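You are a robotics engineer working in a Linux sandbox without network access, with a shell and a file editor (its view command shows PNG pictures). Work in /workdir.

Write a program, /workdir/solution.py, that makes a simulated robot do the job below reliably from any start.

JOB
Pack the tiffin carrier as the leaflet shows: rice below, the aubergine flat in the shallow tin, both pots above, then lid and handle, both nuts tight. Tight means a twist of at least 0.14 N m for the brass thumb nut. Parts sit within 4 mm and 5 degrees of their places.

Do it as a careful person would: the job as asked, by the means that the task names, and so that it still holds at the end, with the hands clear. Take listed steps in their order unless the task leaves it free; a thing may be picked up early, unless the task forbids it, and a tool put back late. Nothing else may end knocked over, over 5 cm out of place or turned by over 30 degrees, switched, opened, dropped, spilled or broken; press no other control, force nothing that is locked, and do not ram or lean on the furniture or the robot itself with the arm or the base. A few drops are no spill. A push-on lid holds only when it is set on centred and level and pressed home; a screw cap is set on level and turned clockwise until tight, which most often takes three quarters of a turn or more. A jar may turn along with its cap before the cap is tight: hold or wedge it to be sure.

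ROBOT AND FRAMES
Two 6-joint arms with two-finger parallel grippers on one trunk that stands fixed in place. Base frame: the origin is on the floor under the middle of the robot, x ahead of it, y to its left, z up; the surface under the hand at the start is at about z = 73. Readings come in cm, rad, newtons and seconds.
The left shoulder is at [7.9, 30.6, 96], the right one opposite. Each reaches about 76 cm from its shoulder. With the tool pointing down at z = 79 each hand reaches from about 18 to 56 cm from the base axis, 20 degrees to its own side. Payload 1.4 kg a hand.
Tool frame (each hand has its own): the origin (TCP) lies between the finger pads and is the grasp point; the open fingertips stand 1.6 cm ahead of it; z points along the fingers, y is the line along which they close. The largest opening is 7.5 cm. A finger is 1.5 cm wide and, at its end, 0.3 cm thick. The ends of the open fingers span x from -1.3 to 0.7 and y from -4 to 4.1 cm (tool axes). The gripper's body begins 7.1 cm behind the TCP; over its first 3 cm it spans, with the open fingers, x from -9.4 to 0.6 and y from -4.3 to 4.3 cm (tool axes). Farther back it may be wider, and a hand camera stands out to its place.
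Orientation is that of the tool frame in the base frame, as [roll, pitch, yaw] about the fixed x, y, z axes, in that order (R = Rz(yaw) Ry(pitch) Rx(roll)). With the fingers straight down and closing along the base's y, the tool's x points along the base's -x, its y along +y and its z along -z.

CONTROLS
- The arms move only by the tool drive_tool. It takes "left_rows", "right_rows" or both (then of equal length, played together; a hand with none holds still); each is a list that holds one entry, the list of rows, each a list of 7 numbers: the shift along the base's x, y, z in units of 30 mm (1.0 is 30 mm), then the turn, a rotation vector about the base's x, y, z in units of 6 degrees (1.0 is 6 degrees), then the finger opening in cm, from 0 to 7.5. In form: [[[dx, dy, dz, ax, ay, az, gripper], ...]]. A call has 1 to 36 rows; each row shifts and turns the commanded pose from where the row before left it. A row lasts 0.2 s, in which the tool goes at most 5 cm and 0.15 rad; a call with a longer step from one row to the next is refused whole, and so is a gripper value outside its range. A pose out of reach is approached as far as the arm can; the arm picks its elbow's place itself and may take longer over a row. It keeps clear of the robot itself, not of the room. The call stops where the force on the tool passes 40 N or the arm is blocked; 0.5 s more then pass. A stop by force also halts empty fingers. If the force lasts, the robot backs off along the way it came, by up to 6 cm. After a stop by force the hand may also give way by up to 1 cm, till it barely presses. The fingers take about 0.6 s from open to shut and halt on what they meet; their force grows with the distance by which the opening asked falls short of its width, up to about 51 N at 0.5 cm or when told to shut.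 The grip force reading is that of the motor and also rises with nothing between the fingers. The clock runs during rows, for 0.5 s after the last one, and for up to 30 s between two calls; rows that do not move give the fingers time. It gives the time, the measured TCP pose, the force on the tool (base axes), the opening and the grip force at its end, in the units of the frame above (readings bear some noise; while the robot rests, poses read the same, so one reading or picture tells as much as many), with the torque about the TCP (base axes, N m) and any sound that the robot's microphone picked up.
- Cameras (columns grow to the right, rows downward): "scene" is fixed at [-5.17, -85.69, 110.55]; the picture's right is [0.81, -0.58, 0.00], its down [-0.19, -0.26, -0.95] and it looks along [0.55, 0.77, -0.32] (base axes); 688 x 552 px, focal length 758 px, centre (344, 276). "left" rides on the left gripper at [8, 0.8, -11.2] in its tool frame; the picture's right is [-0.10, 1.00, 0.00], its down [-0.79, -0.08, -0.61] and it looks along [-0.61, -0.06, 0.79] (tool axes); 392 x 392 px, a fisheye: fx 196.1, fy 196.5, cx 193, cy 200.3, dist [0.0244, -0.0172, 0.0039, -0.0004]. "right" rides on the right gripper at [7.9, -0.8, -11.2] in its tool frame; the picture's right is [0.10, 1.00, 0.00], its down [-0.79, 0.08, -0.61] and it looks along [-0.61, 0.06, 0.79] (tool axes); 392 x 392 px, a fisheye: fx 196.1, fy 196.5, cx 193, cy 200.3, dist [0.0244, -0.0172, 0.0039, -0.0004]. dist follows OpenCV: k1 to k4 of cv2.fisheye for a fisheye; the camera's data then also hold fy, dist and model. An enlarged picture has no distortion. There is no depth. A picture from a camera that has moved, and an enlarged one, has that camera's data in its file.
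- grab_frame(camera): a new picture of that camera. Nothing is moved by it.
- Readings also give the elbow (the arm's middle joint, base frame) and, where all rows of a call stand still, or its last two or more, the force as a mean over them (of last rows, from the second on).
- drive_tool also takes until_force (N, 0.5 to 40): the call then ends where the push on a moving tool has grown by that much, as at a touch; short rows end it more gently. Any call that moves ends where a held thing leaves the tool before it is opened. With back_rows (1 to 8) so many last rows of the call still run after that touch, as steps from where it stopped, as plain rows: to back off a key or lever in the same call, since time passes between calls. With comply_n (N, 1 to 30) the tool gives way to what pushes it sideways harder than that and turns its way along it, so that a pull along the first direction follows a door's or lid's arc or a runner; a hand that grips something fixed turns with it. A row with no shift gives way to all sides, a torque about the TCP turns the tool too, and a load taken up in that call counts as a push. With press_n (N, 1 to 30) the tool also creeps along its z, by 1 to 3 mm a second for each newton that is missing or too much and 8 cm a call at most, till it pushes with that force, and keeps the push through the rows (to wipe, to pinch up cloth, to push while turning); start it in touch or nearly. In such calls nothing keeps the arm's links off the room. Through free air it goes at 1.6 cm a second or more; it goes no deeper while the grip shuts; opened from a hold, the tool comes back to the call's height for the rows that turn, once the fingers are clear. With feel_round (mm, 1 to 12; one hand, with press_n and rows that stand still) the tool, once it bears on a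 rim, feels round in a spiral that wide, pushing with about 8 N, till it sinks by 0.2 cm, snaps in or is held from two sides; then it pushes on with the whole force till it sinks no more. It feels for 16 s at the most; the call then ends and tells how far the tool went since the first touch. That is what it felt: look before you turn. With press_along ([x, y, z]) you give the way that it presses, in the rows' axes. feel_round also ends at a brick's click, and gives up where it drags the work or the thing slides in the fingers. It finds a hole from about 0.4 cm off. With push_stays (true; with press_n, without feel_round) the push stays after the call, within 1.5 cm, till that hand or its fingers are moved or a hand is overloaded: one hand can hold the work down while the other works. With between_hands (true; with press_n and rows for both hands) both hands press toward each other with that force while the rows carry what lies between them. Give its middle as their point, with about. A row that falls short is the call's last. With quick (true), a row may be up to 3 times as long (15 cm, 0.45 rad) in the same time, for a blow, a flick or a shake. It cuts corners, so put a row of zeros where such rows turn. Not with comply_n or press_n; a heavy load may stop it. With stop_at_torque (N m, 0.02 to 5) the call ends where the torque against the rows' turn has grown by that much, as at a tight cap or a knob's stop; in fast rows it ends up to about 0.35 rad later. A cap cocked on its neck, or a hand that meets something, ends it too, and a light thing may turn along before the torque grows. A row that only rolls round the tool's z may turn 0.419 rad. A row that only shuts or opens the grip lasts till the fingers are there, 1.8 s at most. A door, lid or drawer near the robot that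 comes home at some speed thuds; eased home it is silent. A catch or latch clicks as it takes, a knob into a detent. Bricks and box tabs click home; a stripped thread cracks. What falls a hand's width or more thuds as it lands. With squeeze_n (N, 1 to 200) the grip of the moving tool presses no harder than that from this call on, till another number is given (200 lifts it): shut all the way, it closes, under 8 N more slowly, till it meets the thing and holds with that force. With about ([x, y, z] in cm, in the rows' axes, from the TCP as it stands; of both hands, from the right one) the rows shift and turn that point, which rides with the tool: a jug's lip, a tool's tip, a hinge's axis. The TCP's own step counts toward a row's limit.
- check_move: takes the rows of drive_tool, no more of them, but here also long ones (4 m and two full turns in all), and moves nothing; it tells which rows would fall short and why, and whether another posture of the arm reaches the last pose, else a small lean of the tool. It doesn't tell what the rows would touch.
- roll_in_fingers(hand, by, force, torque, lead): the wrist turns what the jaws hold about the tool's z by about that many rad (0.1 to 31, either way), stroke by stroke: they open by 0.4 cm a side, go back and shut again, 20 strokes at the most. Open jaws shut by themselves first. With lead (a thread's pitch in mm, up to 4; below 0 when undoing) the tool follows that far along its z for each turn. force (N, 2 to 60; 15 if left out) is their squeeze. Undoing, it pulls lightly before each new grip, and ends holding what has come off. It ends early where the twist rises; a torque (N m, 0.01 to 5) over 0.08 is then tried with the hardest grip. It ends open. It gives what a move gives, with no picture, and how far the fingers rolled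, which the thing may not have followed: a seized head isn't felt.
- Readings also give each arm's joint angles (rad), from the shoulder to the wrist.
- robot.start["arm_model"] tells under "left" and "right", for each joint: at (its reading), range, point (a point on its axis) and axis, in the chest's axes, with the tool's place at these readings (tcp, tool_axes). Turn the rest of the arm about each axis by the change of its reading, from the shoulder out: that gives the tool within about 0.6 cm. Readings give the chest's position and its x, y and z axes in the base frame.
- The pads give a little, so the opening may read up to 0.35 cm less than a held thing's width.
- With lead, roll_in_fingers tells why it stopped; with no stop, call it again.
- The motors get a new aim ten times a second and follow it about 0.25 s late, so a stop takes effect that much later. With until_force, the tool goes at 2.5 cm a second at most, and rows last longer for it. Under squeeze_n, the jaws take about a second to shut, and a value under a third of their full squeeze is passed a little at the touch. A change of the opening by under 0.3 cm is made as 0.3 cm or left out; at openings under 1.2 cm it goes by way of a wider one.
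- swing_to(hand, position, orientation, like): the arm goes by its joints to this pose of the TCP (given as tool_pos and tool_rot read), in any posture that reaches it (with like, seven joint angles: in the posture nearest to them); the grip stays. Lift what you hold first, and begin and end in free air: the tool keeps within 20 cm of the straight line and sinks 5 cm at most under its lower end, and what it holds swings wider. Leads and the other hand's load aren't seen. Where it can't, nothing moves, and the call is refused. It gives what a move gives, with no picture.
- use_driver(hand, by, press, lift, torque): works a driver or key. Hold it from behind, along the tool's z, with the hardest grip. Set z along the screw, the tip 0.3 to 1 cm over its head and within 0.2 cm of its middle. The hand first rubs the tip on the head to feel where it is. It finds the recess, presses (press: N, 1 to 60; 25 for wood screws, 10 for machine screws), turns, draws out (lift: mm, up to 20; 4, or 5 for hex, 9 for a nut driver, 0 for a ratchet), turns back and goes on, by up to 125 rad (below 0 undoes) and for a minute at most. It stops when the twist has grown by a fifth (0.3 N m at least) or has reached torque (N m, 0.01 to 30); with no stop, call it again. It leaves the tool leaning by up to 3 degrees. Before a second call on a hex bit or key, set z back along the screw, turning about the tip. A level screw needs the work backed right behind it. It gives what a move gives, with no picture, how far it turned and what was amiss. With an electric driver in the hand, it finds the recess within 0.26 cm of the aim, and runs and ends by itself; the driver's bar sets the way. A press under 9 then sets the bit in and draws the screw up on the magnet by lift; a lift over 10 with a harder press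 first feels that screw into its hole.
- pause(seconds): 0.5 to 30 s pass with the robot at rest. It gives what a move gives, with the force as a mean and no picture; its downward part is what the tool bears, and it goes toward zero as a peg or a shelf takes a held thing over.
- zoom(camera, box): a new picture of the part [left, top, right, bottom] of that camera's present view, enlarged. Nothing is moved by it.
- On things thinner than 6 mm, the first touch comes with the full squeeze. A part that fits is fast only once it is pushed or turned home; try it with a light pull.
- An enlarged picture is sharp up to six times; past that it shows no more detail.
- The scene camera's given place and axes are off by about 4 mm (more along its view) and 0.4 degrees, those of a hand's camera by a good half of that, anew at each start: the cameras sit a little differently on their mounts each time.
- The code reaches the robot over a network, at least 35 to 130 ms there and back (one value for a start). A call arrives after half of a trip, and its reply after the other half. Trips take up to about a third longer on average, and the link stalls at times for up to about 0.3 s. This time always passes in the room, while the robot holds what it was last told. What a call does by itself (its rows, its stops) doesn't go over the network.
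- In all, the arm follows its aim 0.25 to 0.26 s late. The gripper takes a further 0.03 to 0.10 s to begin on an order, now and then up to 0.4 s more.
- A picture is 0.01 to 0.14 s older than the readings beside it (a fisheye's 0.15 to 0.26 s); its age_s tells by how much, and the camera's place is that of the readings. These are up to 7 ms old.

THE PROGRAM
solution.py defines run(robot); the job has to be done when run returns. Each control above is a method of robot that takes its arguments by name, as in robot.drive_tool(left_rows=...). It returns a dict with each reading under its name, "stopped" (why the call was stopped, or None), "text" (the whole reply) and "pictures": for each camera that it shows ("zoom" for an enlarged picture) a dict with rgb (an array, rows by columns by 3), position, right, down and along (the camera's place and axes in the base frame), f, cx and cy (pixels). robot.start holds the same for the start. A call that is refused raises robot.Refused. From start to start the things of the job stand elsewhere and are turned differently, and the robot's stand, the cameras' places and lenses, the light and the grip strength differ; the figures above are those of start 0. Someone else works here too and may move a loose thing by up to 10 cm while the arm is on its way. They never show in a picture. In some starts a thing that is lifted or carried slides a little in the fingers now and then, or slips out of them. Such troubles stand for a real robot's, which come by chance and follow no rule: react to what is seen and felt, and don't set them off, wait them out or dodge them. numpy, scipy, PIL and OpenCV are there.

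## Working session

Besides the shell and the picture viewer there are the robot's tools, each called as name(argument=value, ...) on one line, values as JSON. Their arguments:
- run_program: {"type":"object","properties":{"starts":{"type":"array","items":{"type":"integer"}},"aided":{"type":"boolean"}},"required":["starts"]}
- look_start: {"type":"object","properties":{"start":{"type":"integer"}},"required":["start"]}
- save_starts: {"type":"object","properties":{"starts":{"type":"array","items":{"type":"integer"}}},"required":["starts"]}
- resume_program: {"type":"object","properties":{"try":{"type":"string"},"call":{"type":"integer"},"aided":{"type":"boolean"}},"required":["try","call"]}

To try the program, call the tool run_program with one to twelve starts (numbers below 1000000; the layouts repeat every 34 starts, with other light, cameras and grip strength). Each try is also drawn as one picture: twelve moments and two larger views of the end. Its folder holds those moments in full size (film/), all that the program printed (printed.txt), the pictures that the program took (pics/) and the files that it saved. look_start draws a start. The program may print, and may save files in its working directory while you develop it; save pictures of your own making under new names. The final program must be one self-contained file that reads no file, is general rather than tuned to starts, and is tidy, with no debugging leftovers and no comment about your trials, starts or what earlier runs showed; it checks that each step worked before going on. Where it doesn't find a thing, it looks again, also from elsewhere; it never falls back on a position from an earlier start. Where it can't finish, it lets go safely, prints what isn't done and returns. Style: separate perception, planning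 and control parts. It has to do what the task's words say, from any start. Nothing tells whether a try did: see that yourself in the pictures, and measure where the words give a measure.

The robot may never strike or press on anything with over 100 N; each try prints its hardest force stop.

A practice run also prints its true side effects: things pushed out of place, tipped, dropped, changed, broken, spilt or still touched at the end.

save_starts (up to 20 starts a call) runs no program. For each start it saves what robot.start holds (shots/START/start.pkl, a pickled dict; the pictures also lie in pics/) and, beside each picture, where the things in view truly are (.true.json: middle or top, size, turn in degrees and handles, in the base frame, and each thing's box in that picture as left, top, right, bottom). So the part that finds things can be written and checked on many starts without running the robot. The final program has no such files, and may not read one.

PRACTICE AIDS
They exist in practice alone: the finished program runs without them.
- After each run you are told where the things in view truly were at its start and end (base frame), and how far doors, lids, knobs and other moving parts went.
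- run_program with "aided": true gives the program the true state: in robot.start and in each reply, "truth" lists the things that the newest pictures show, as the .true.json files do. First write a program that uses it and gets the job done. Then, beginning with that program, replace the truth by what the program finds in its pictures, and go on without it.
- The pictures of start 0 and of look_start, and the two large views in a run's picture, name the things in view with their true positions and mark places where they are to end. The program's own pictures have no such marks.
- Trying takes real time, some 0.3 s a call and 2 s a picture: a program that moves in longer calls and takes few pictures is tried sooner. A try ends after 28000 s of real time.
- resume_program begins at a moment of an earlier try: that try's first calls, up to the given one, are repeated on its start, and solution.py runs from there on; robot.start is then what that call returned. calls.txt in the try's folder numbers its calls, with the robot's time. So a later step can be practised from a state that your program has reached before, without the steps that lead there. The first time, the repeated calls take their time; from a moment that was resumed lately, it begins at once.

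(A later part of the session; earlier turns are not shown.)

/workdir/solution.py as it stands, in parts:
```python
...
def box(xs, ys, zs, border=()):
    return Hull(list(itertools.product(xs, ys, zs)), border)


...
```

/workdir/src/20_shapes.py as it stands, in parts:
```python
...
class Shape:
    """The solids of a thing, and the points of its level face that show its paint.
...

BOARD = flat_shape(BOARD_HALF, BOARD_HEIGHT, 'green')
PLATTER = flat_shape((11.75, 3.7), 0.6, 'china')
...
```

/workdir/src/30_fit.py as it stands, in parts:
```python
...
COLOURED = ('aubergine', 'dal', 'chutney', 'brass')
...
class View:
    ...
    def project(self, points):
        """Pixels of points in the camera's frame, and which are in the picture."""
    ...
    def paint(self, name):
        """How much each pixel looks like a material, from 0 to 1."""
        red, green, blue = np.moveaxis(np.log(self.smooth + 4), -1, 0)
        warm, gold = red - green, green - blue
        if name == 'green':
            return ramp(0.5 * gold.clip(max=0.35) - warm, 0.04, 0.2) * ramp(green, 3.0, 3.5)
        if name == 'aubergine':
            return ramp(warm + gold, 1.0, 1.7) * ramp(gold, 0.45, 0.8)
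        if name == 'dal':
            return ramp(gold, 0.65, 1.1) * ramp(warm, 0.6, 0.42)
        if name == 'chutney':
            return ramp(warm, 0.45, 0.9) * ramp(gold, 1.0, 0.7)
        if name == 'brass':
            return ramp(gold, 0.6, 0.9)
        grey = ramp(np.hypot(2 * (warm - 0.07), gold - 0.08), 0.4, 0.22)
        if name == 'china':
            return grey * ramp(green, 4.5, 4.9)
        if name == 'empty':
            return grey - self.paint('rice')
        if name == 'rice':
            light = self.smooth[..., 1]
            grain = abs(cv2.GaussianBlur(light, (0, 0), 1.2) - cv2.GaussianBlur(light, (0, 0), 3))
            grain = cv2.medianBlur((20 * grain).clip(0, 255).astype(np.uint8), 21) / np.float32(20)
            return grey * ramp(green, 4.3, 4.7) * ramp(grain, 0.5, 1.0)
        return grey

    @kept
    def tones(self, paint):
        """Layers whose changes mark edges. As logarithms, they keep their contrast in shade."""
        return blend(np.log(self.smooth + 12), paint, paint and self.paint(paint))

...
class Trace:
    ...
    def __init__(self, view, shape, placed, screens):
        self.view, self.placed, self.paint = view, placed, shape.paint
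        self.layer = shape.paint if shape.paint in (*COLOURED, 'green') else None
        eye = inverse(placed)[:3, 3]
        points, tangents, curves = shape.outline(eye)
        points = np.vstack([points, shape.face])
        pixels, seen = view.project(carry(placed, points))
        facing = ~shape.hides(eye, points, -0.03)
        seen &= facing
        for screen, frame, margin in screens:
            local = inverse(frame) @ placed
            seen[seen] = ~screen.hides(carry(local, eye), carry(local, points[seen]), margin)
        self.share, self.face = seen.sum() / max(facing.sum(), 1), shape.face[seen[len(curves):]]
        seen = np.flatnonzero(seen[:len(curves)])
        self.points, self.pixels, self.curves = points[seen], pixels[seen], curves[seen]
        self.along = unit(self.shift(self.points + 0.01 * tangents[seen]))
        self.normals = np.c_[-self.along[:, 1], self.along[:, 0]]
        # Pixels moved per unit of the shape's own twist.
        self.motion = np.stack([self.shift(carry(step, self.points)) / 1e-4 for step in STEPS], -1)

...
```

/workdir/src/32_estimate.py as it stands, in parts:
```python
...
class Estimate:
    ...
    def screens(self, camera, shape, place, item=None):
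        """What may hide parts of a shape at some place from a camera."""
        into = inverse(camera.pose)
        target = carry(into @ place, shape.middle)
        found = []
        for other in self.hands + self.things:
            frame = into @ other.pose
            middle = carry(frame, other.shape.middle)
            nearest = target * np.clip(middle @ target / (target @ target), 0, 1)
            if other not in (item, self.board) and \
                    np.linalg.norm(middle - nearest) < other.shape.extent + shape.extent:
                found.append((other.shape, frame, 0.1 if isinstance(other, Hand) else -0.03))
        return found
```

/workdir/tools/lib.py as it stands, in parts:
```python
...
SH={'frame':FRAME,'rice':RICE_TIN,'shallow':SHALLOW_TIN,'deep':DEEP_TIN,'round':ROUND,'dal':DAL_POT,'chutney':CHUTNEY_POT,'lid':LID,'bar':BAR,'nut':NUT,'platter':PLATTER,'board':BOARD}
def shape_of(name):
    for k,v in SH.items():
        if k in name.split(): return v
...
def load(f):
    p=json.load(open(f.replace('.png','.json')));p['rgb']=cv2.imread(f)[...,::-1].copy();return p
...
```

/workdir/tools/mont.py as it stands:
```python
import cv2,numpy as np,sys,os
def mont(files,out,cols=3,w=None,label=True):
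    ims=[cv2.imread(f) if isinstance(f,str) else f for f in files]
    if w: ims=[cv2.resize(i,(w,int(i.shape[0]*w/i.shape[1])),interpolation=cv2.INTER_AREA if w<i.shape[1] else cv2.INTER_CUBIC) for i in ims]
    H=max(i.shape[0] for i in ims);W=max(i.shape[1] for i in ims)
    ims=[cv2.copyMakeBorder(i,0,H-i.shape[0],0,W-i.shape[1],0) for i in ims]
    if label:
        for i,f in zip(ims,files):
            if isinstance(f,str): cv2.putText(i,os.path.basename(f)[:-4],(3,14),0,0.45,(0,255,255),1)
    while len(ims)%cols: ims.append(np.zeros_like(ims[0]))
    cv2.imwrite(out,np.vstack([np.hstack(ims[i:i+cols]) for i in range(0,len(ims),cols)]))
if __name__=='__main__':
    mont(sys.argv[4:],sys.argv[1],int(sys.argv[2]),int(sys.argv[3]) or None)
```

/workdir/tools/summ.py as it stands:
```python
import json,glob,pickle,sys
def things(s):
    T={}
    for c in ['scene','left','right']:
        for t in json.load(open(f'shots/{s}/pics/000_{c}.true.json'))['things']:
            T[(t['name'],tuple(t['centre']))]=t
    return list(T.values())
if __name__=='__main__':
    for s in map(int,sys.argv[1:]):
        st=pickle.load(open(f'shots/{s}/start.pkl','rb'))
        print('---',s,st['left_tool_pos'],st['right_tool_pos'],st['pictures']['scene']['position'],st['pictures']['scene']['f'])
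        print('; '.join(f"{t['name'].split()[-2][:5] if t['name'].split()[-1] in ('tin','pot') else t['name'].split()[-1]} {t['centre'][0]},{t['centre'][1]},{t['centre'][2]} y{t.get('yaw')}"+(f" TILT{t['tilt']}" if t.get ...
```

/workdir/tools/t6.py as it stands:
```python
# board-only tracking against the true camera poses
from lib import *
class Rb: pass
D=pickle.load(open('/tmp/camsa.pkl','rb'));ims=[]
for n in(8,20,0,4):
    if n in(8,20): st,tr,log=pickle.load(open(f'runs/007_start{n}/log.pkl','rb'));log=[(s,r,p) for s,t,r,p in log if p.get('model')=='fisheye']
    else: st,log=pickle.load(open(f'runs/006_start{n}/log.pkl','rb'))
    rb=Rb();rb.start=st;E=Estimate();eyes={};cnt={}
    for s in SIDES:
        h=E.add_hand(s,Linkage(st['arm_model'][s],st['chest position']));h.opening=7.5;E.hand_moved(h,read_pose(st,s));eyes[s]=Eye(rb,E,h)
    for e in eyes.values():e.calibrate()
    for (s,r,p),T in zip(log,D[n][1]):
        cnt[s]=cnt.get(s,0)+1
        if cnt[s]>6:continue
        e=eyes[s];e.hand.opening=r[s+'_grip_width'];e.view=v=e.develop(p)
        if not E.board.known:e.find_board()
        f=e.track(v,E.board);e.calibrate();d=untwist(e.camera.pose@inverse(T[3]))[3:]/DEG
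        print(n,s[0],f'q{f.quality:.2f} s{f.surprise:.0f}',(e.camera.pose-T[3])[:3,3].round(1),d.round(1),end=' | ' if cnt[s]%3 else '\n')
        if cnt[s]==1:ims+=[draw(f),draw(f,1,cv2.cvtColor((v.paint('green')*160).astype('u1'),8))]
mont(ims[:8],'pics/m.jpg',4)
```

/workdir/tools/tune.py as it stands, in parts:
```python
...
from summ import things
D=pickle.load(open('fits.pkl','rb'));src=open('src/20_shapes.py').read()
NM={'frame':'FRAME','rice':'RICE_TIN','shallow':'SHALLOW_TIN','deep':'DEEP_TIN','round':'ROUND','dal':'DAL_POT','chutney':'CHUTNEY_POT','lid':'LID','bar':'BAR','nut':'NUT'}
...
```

View /workdir/start0/pics/000_scene.png

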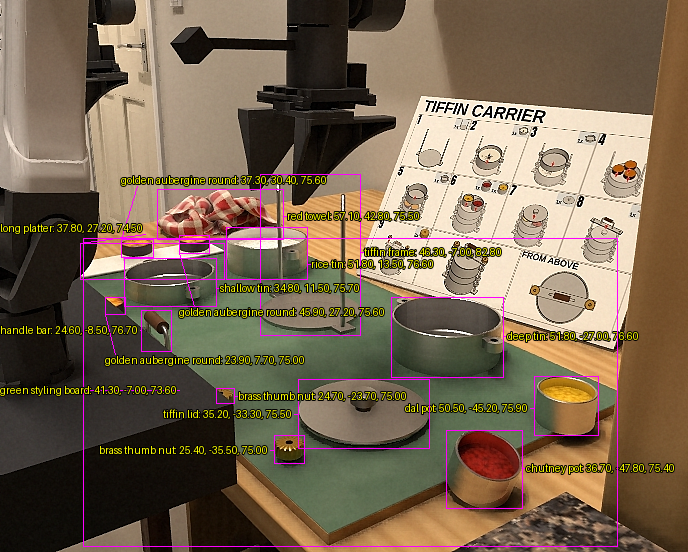

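```bash
cd /workdir; cat > /tmp/a.py <<'E'
import sys;sys.path.insert(0,'tools')
from lib import *
from summ import things
rel={}
for n in range(34):
    T=things(n);st=pickle.load(open(f'shots/{n}/start.pkl','rb'))
    pl=[t for t in T if 'platter' in t['name']]
    b=np.array(pl[0]['centre'][:2])-(-3.5,34.2) if pl else None
    fr=[t for t in T if 'frame' in t['name']]
    print(n,b.round(0) if pl else None,np.round(fr[0]['centre'][:2]) if fr else None,np.round(st['left_tool_pos']),np.round(st['right_tool_pos']),np.round(st['pictures']['scene']['position']),end=' | ' if n%2==0 else '\n')
    if pl:
        for t in T:
            s=shape_of(t['name'])
            if s: rel.setdefault([k for k in SH if SH[k] is s][0],[]).append(np.r_[t['centre'][:2]-b,t['centre'][:2]])
for k,v in rel.items():print(k,np.min(v,0),np.max(v,0))
E
python3 /tmp/a.py | sed 's/\. */ /g'; python3 tools/mont.py pics/m.jpg 2 688 shots/1/pics/000_scene.png shots/2/pics/000_scene.png shots/6/pics/000_scene.png shots/22/pics/000_scene.png
```

```text
0 [41 -7 ] [46 -7 ] [30 39 96 ] [ 31 -24 96 ] [ -5 -86 111 ] | 1 [51 8 ] [56 8 ] [25 47 96 ] [ 27 -45 99 ] [ 13 127 116 ]
2 [41 3 ] [46 3 ] [ 26 8 101 ] [ 31 -13 96 ] [ -3 -79 119 ] | 3 [46 13 ] [50 10 ] [ 24 49 101 ] [ 32 -10 96 ] [ -4 93 114 ]
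4 [46 2 ] [51 2 ] [ 27 44 100 ] [ 30 -14 100 ] [ 20 93 109 ] | 5 [46 8 ] [51 8 ] [34 21 96 ] [ 27 -45 100 ] [ 17 91 122 ]
6 [51 2 ] [56 2 ] [ 27 44 102 ] [ 35 -19 96 ] [ -4 119 117 ] | 7 [46 7 ] [56 7 ] [29 17 99 ] [ 31 -12 99 ] [ 25 93 118 ]
8 [41 8 ] [46 8 ] [27 44 96 ] [ 30 -15 99 ] [ -8 -70 125 ] | 9 [40 -7 ] [45 -7 ] [27 1 96 ] [ 31 -25 96 ] [-17 -78 127 ]
10 [46 3 ] [51 3 ] [27 44 96 ] [ 30 -16 101 ] [ -5 -75 125 ] | 11 [46 13 ] [51 13 ] [34 21 96 ] [32 -9 96 ] [-12 85 109 ]
12 [46 3 ] [51 3 ] [ 26 46 100 ] [ 31 -13 96 ] [-14 114 124 ] | 13 [41 -4 ] [46 -6 ] [29 41 96 ] [ 32 -24 96 ] [-33 155 118 ]
14 [36 7 ] [41 7 ] [ 25 10 102 ] [ 31 -13 96 ] [ 11 96 111 ] | 15 [45 15 ] [52 16 ] [31 24 96 ] [27 -4 97 ] [ 13 101 121 ]
16 [41 -2 ] [52 -2 ] [ 27 6 100 ] [ 29 -17 99 ] [  7 80 122 ] | 17 [41 3 ] [46 3 ] [28 44 96 ] [ 35 -18 96 ] [-36 99 136 ]
18 [51 -7 ] [56 -7 ] [29 40 96 ] [ 34 -24 98 ] [ 21 -38 215 ] | 19 [41 -7 ] [46 -7 ] [30 39 96 ] [ 31 -25 100 ] [ 17 21 181 ]
20 [41 -2 ] [46 -2 ] [28 42 96 ] [ 32 -23 99 ] [-47 -99 129 ] | 21 [46 -8 ] [51 -8 ] [27 5 99 ] [ 29 -26 103 ] [ -9 105 135 ]
22 [36 -7 ] [47 -6 ] [27 3 96 ] [ 28 -28 102 ] [  2 -1 149 ] | 23 [41 6 ] [46 6 ] [ 30 15 101 ] [ 30 -14 100 ] [  5 89 127 ]
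24 [46 6 ] [58 6 ] [32 10 96 ] [ 31 -14 96 ] [  7 86 109 ] | 25 [41 -7 ] [46 -7 ] [27 5 96 ] [ 32 -23 96 ] [ 34 82 125 ]
26 [42 -7 ] [46 -7 ] [27 4 99 ] [ 31 -25 103 ] [ 23 86 114 ] | 27 [46 8 ] [51 8 ] [34 20 96 ] [ 31 -13 96 ] [ 14 93 109 ]
28 [36 9 ] [41 9 ] [30 14 96 ] [ 31 -14 96 ] [ 23 98 116 ] | 29 [41 -2 ] [46 -2 ] [32 12 96 ] [ 30 -14 99 ] [ 22 86 115 ]
30 [36 6 ] [41 6 ] [31 13 96 ] [ 29 -16 99 ] [ -2 86 108 ] | 31 [47 13 ] [51 13 ] [30 15 96 ] [32 -9 96 ] [ 19 95 127 ]
32 [46 3 ] [51 3 ] [35 18 96 ] [ 30 -15 103 ] [ 18 92 108 ] | 33 [42 7 ] [46 7 ] [30 15 96 ] [ 29 -16 102 ] [-13 88 107 ]
frame [ 3 8 -2 9 40 9 -7 6] [11 4  0 9 57 9 16 1]
rice [10 2 19 4 46 1 12 9] [11 7 20 7 61 8 35 7]
shallow [-14 17 5  29 2  10 8] [-6 3 20 4 44 8 34 4]
deep [  9 5 -28 5  46 1 -27 6] [ 16 4 -16 4  61 8  -6 6]
round [-17 9   2 7  18 2   7 7] [16 6 41 2 60 8 54 8]
dal [  8 5 -45 1  45 3 -47 1] [ 20 -29 2  65 -22 1]
chutney [-15 9 -40 8  19 7 -47 8] [  7 4 -30 7  53 5 -20 ]
lid [-13 7 -26 3  27 7 -33 3] [ -4 9 -13 3  44 3  -2 3]
bar [-17 9  -4 2  19 4  -9 2] [-4 4 18 1 42 1 16 6]
nut [-17 4 -41 3  19 2 -48 ] [  6 2 -14 7  54 4 -12 4]
platter [-3 5 34 2 32 26 5] [-3 5 34 2 47 8 49 4]
board [-0 6 -0 1 35 9 -7 6] [ 0 5  0 1 51 3 15 2]
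```

View /workdir/pics/m.jpg

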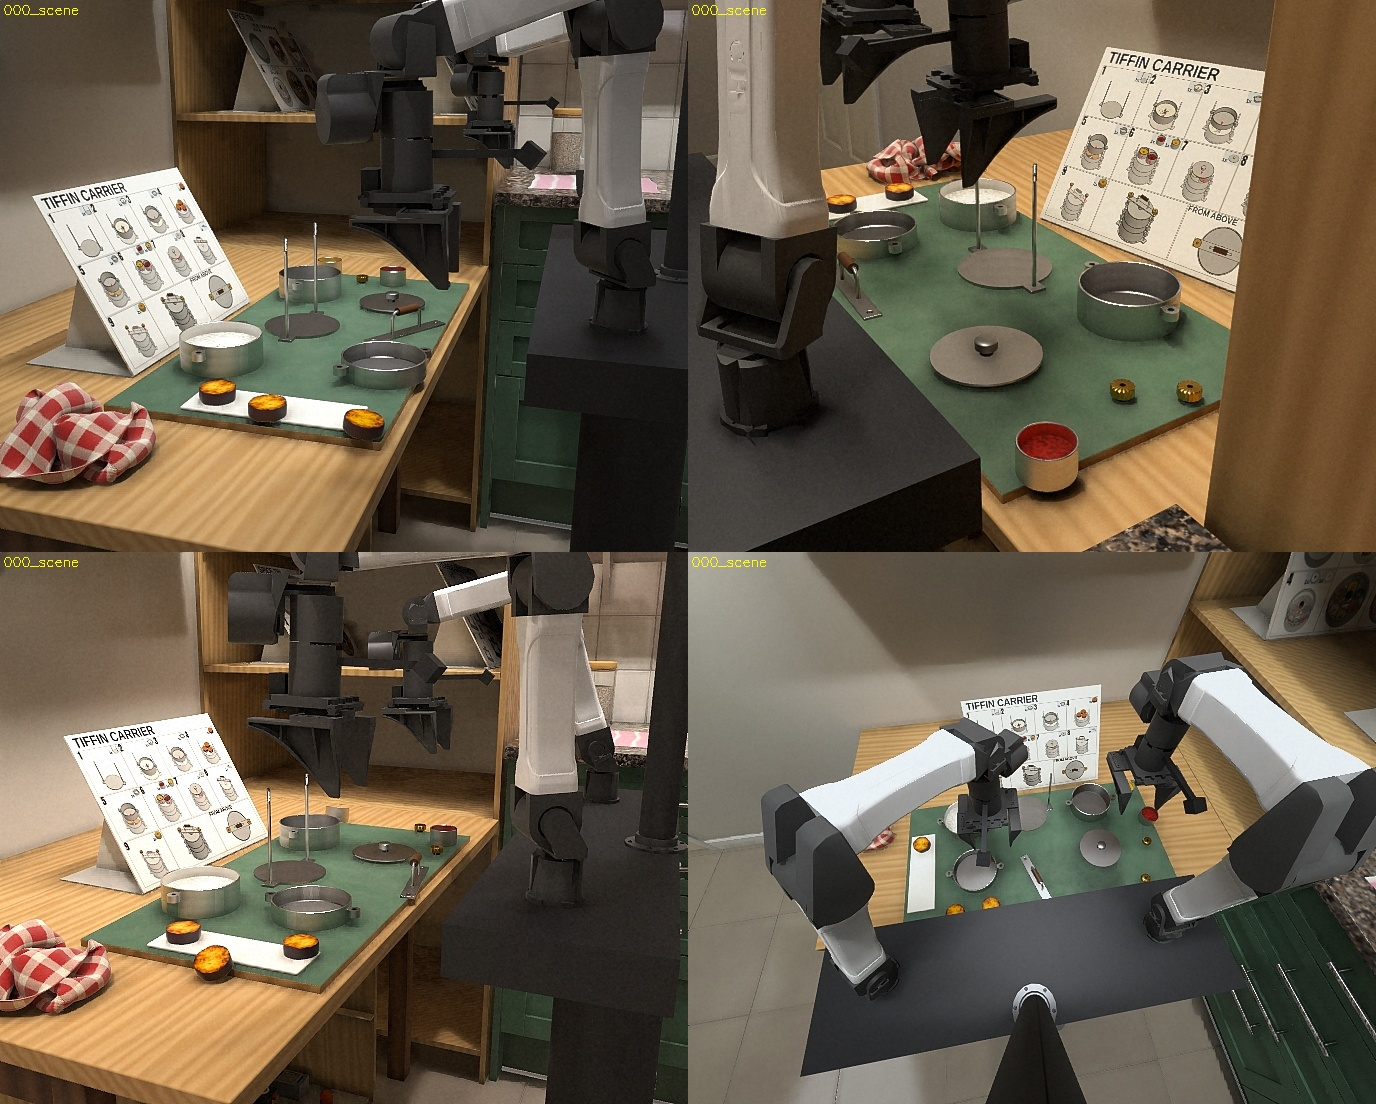

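```bash
cd /workdir; python3 - <<'E'
import re
s=open('src/30_fit.py').read()
s=s.replace('''        if name == 'aubergine':
''','''        if name == 'board':
            return self.filled(self.paint('green'))
        if name == 'aubergine':
''')
s=s.replace('''    @kept
    def tones(self, paint):''','''    def filled(self, layer):
        """A layer whose largest patch is made convex, so that what lies on it leaves no edges."""
        solid = cv2.erode((layer > 0.5).astype(np.uint8), np.ones((5, 5), np.uint8))
        contours = cv2.findContours(solid, cv2.RETR_EXTERNAL, cv2.CHAIN_APPROX_NONE)[0]
        if not contours:
            return layer
        rays = self.rays(max(contours, key=cv2.contourArea)[:, 0])
        flat = (rays[:, :2] / rays[:, 2:].clip(0.05)).astype(np.float32)
        hull = rays[cv2.convexHull(flat, returnPoints=False)[:, 0]]
        border = np.linspace(hull, np.roll(hull, -1, 0), 16, axis=1).reshape(-1, 3)
        return cv2.fillPoly(layer.copy(), [self.project(border)[0].round().astype(np.int32)], 1)

    @kept
    def tones(self, paint):''')
s=s.replace("(*COLOURED, 'green')","(*COLOURED, 'board')")
open('src/30_fit.py','w').write(s)
s=open('src/20_shapes.py').read()
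s=s.replace("BOARD_HEIGHT, 'green')","BOARD_HEIGHT, 'board')")
s=s.replace('''BOARD = flat_shape''','''STAND = Shape([box((-20, 16), (-44, 44), (80, 86.5))], 100.0, 100.0)  # the robot's own, in the base frame
BOARD = flat_shape''')
open('src/20_shapes.py','w').write(s)
s=open('src/32_estimate.py').read()
s=s.replace('''        found = []
        for other in self.hands''','''        found = [(STAND, into, 0.5)]
        for other in self.hands''')
open('src/32_estimate.py','w').write(s)
E
sed -i "s/v.paint('green')/v.paint('board')/" tools/t6.py; ls /tmp/camsa.pkl && timeout 300 python3 tools/t6.py
```

```text
/tmp/camsa.pkl
8 l q0.78 s0 [ 0.1  0.6 -0.7] [-0.2 -1.2 -0.8] | 8 l q0.78 s1 [-0.1  0.3 -0.4] [-0.4 -1.4 -0.2] | 8 l q0.84 s5 [-0.1  0.7  0.1] [-0.3 -0.5 -0.1]
8 l q0.79 s3 [ 0.2 -0.2  0.2] [0.1 0.  0.4] | 8 l q0.80 s4 [-0.1  0.2  0.2] [-0.1 -0.3  0.5] | 8 l q0.77 s2 [-0.2  0.   0.2] [ 0.1 -0.3  0.5]
8 r q0.69 s2 [-0.8  0.2 -0.9] [ 0.1 -1.4 -0. ] | 8 r q0.71 s2 [-0.9 -0.3 -0.5] [ 0.4 -0.9 -0.2] | 8 r q0.65 s8 [-1.3 -0.4  0. ] [ 0.1 -0.7  0. ]
8 r q0.67 s10 [-0.9 -0.   0.2] [-0.   0.1 -0.7] | 8 r q0.73 s5 [-0.8 -0.4  0.2] [ 0.2  0.5 -0.7] | 8 r q0.63 s1 [-0.4  0.   0.4] [ 0.2  0.7 -0.7]
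20 l q0.71 s0 [ 0.3 -0.8 -0.8] [-0.2 -1.3 -0.6] | 20 l q0.79 s1 [-0.1 -0.8 -0.2] [-0.2 -1.3 -0.7] | 20 l q0.81 s3 [ 0.3 -0.4 -0. ] [-0.1 -0.4 -1.1]
20 l q0.81 s3 [ 0.1 -0.4  0.2] [-0.1  0.  -1.1] | 20 l q0.89 s6 [-0.1 -0.7  0.2] [-0.2 -0.3 -1.1] | 20 l q0.88 s2 [-0.1 -0.7  0.1] [-0.3  0.1 -1.1]
20 r q0.73 s2 [-0.5  0.2  0.7] [-0.6 -0.2 -0.7] | 20 r q0.78 s2 [-0.4 -0.3  0.6] [-0.1  0.  -0.7] | 20 r q0.87 s3 [-0.1 -0.4  0.2] [-0.  -0.4 -0.3]
20 r q0.79 s6 [ 0.2 -0.2  0.4] [ 0.2  0.1 -0.6] | 20 r q0.86 s6 [ 0.2 -0.4  0.2] [ 0.   0.1 -0.6] | 20 r q0.81 s3 [ 0.3 -0.4  0.1] [ 0.1  0.2 -0.6]
0 l q0.90 s0 [ 0.3 -0.1  0.2] [0.4 0.6 0.1] | 0 l q0.79 s0 [0.3 0.2 0.1] [-0.2 -0.  -0.3] | 0 l q0.80 s4 [0.1 0.1 0.1] [-0.2 -0.6 -0.2]
0 l q0.69 s4 [ 0.  -0.1 -0.4] [ 0.2 -1.   0.1] | 0 l q0.85 s4 [ 0.2 -0.3 -0.1] [ 0.8 -0.5 -0. ] | 0 l q0.76 s0 [ 0.2  0.2 -0.2] [-0.  -0.6 -0.1]
0 r q0.61 s1 [-0.7  0.8  0.2] [ 2.  -0.7  1. ] | 0 r q0.64 s24 [ 0.   0.5 -0.1] [ 0.3 -2.3  1.3] | 0 r q0.73 s9 [-0.6  0.3  0.4] [-0.1 -1.9  0.4]
0 r q0.58 s19 [-0.5  0.3 -0.2] [ 0.3 -1.6  0.5] | 0 r q0.63 s15 [-0.4  0.  -0. ] [-0.2 -1.4  0.5] | 0 r q0.51 s4 [0.  0.3 0.4] [-0.  -0.4  0.3]
4 l q0.91 s0 [ 0.1 -0.3  0.3] [ 0.  -0.2  2.1] | 4 l q0.83 s2 [-0.3  0.3  0.2] [-0.1 -0.3  1.7] | 4 l q0.73 s4 [0.2 0.4 0.7] [0.2 0.8 1. ]
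4 l q0.77 s2 [-0.7  0.3  0.1] [-0.3 -0.1  0.9] | 4 l q0.82 s2 [-0.5  0.2  0.1] [ 0.1 -0.2  0.9] | 4 l q0.74 s1 [-0.5  0.5 -0.2] [ 0.1 -0.6  1.2]
4 r q0.50 s2 [-0.1 -1.  -0.4] [ 2.8 -1.3  0.6] | 4 r q0.50 s12 [-0.2 -0.6 -0.2] [ 2.7 -1.1  0.3] | 4 r q0.77 s24 [ 0.9 -0.2  0.4] [0.8 0.3 1.3]
4 r q0.55 s13 [ 1.  -0.7  0.9] [1.3 1.1 1. ] | 4 r q0.68 s10 [ 1.1 -0.4  0.2] [1.3 0.4 1.1] | 4 r q0.54 s8 [ 0.5 -0.5  0.3] [ 1.6 -0.2  0.4]
```

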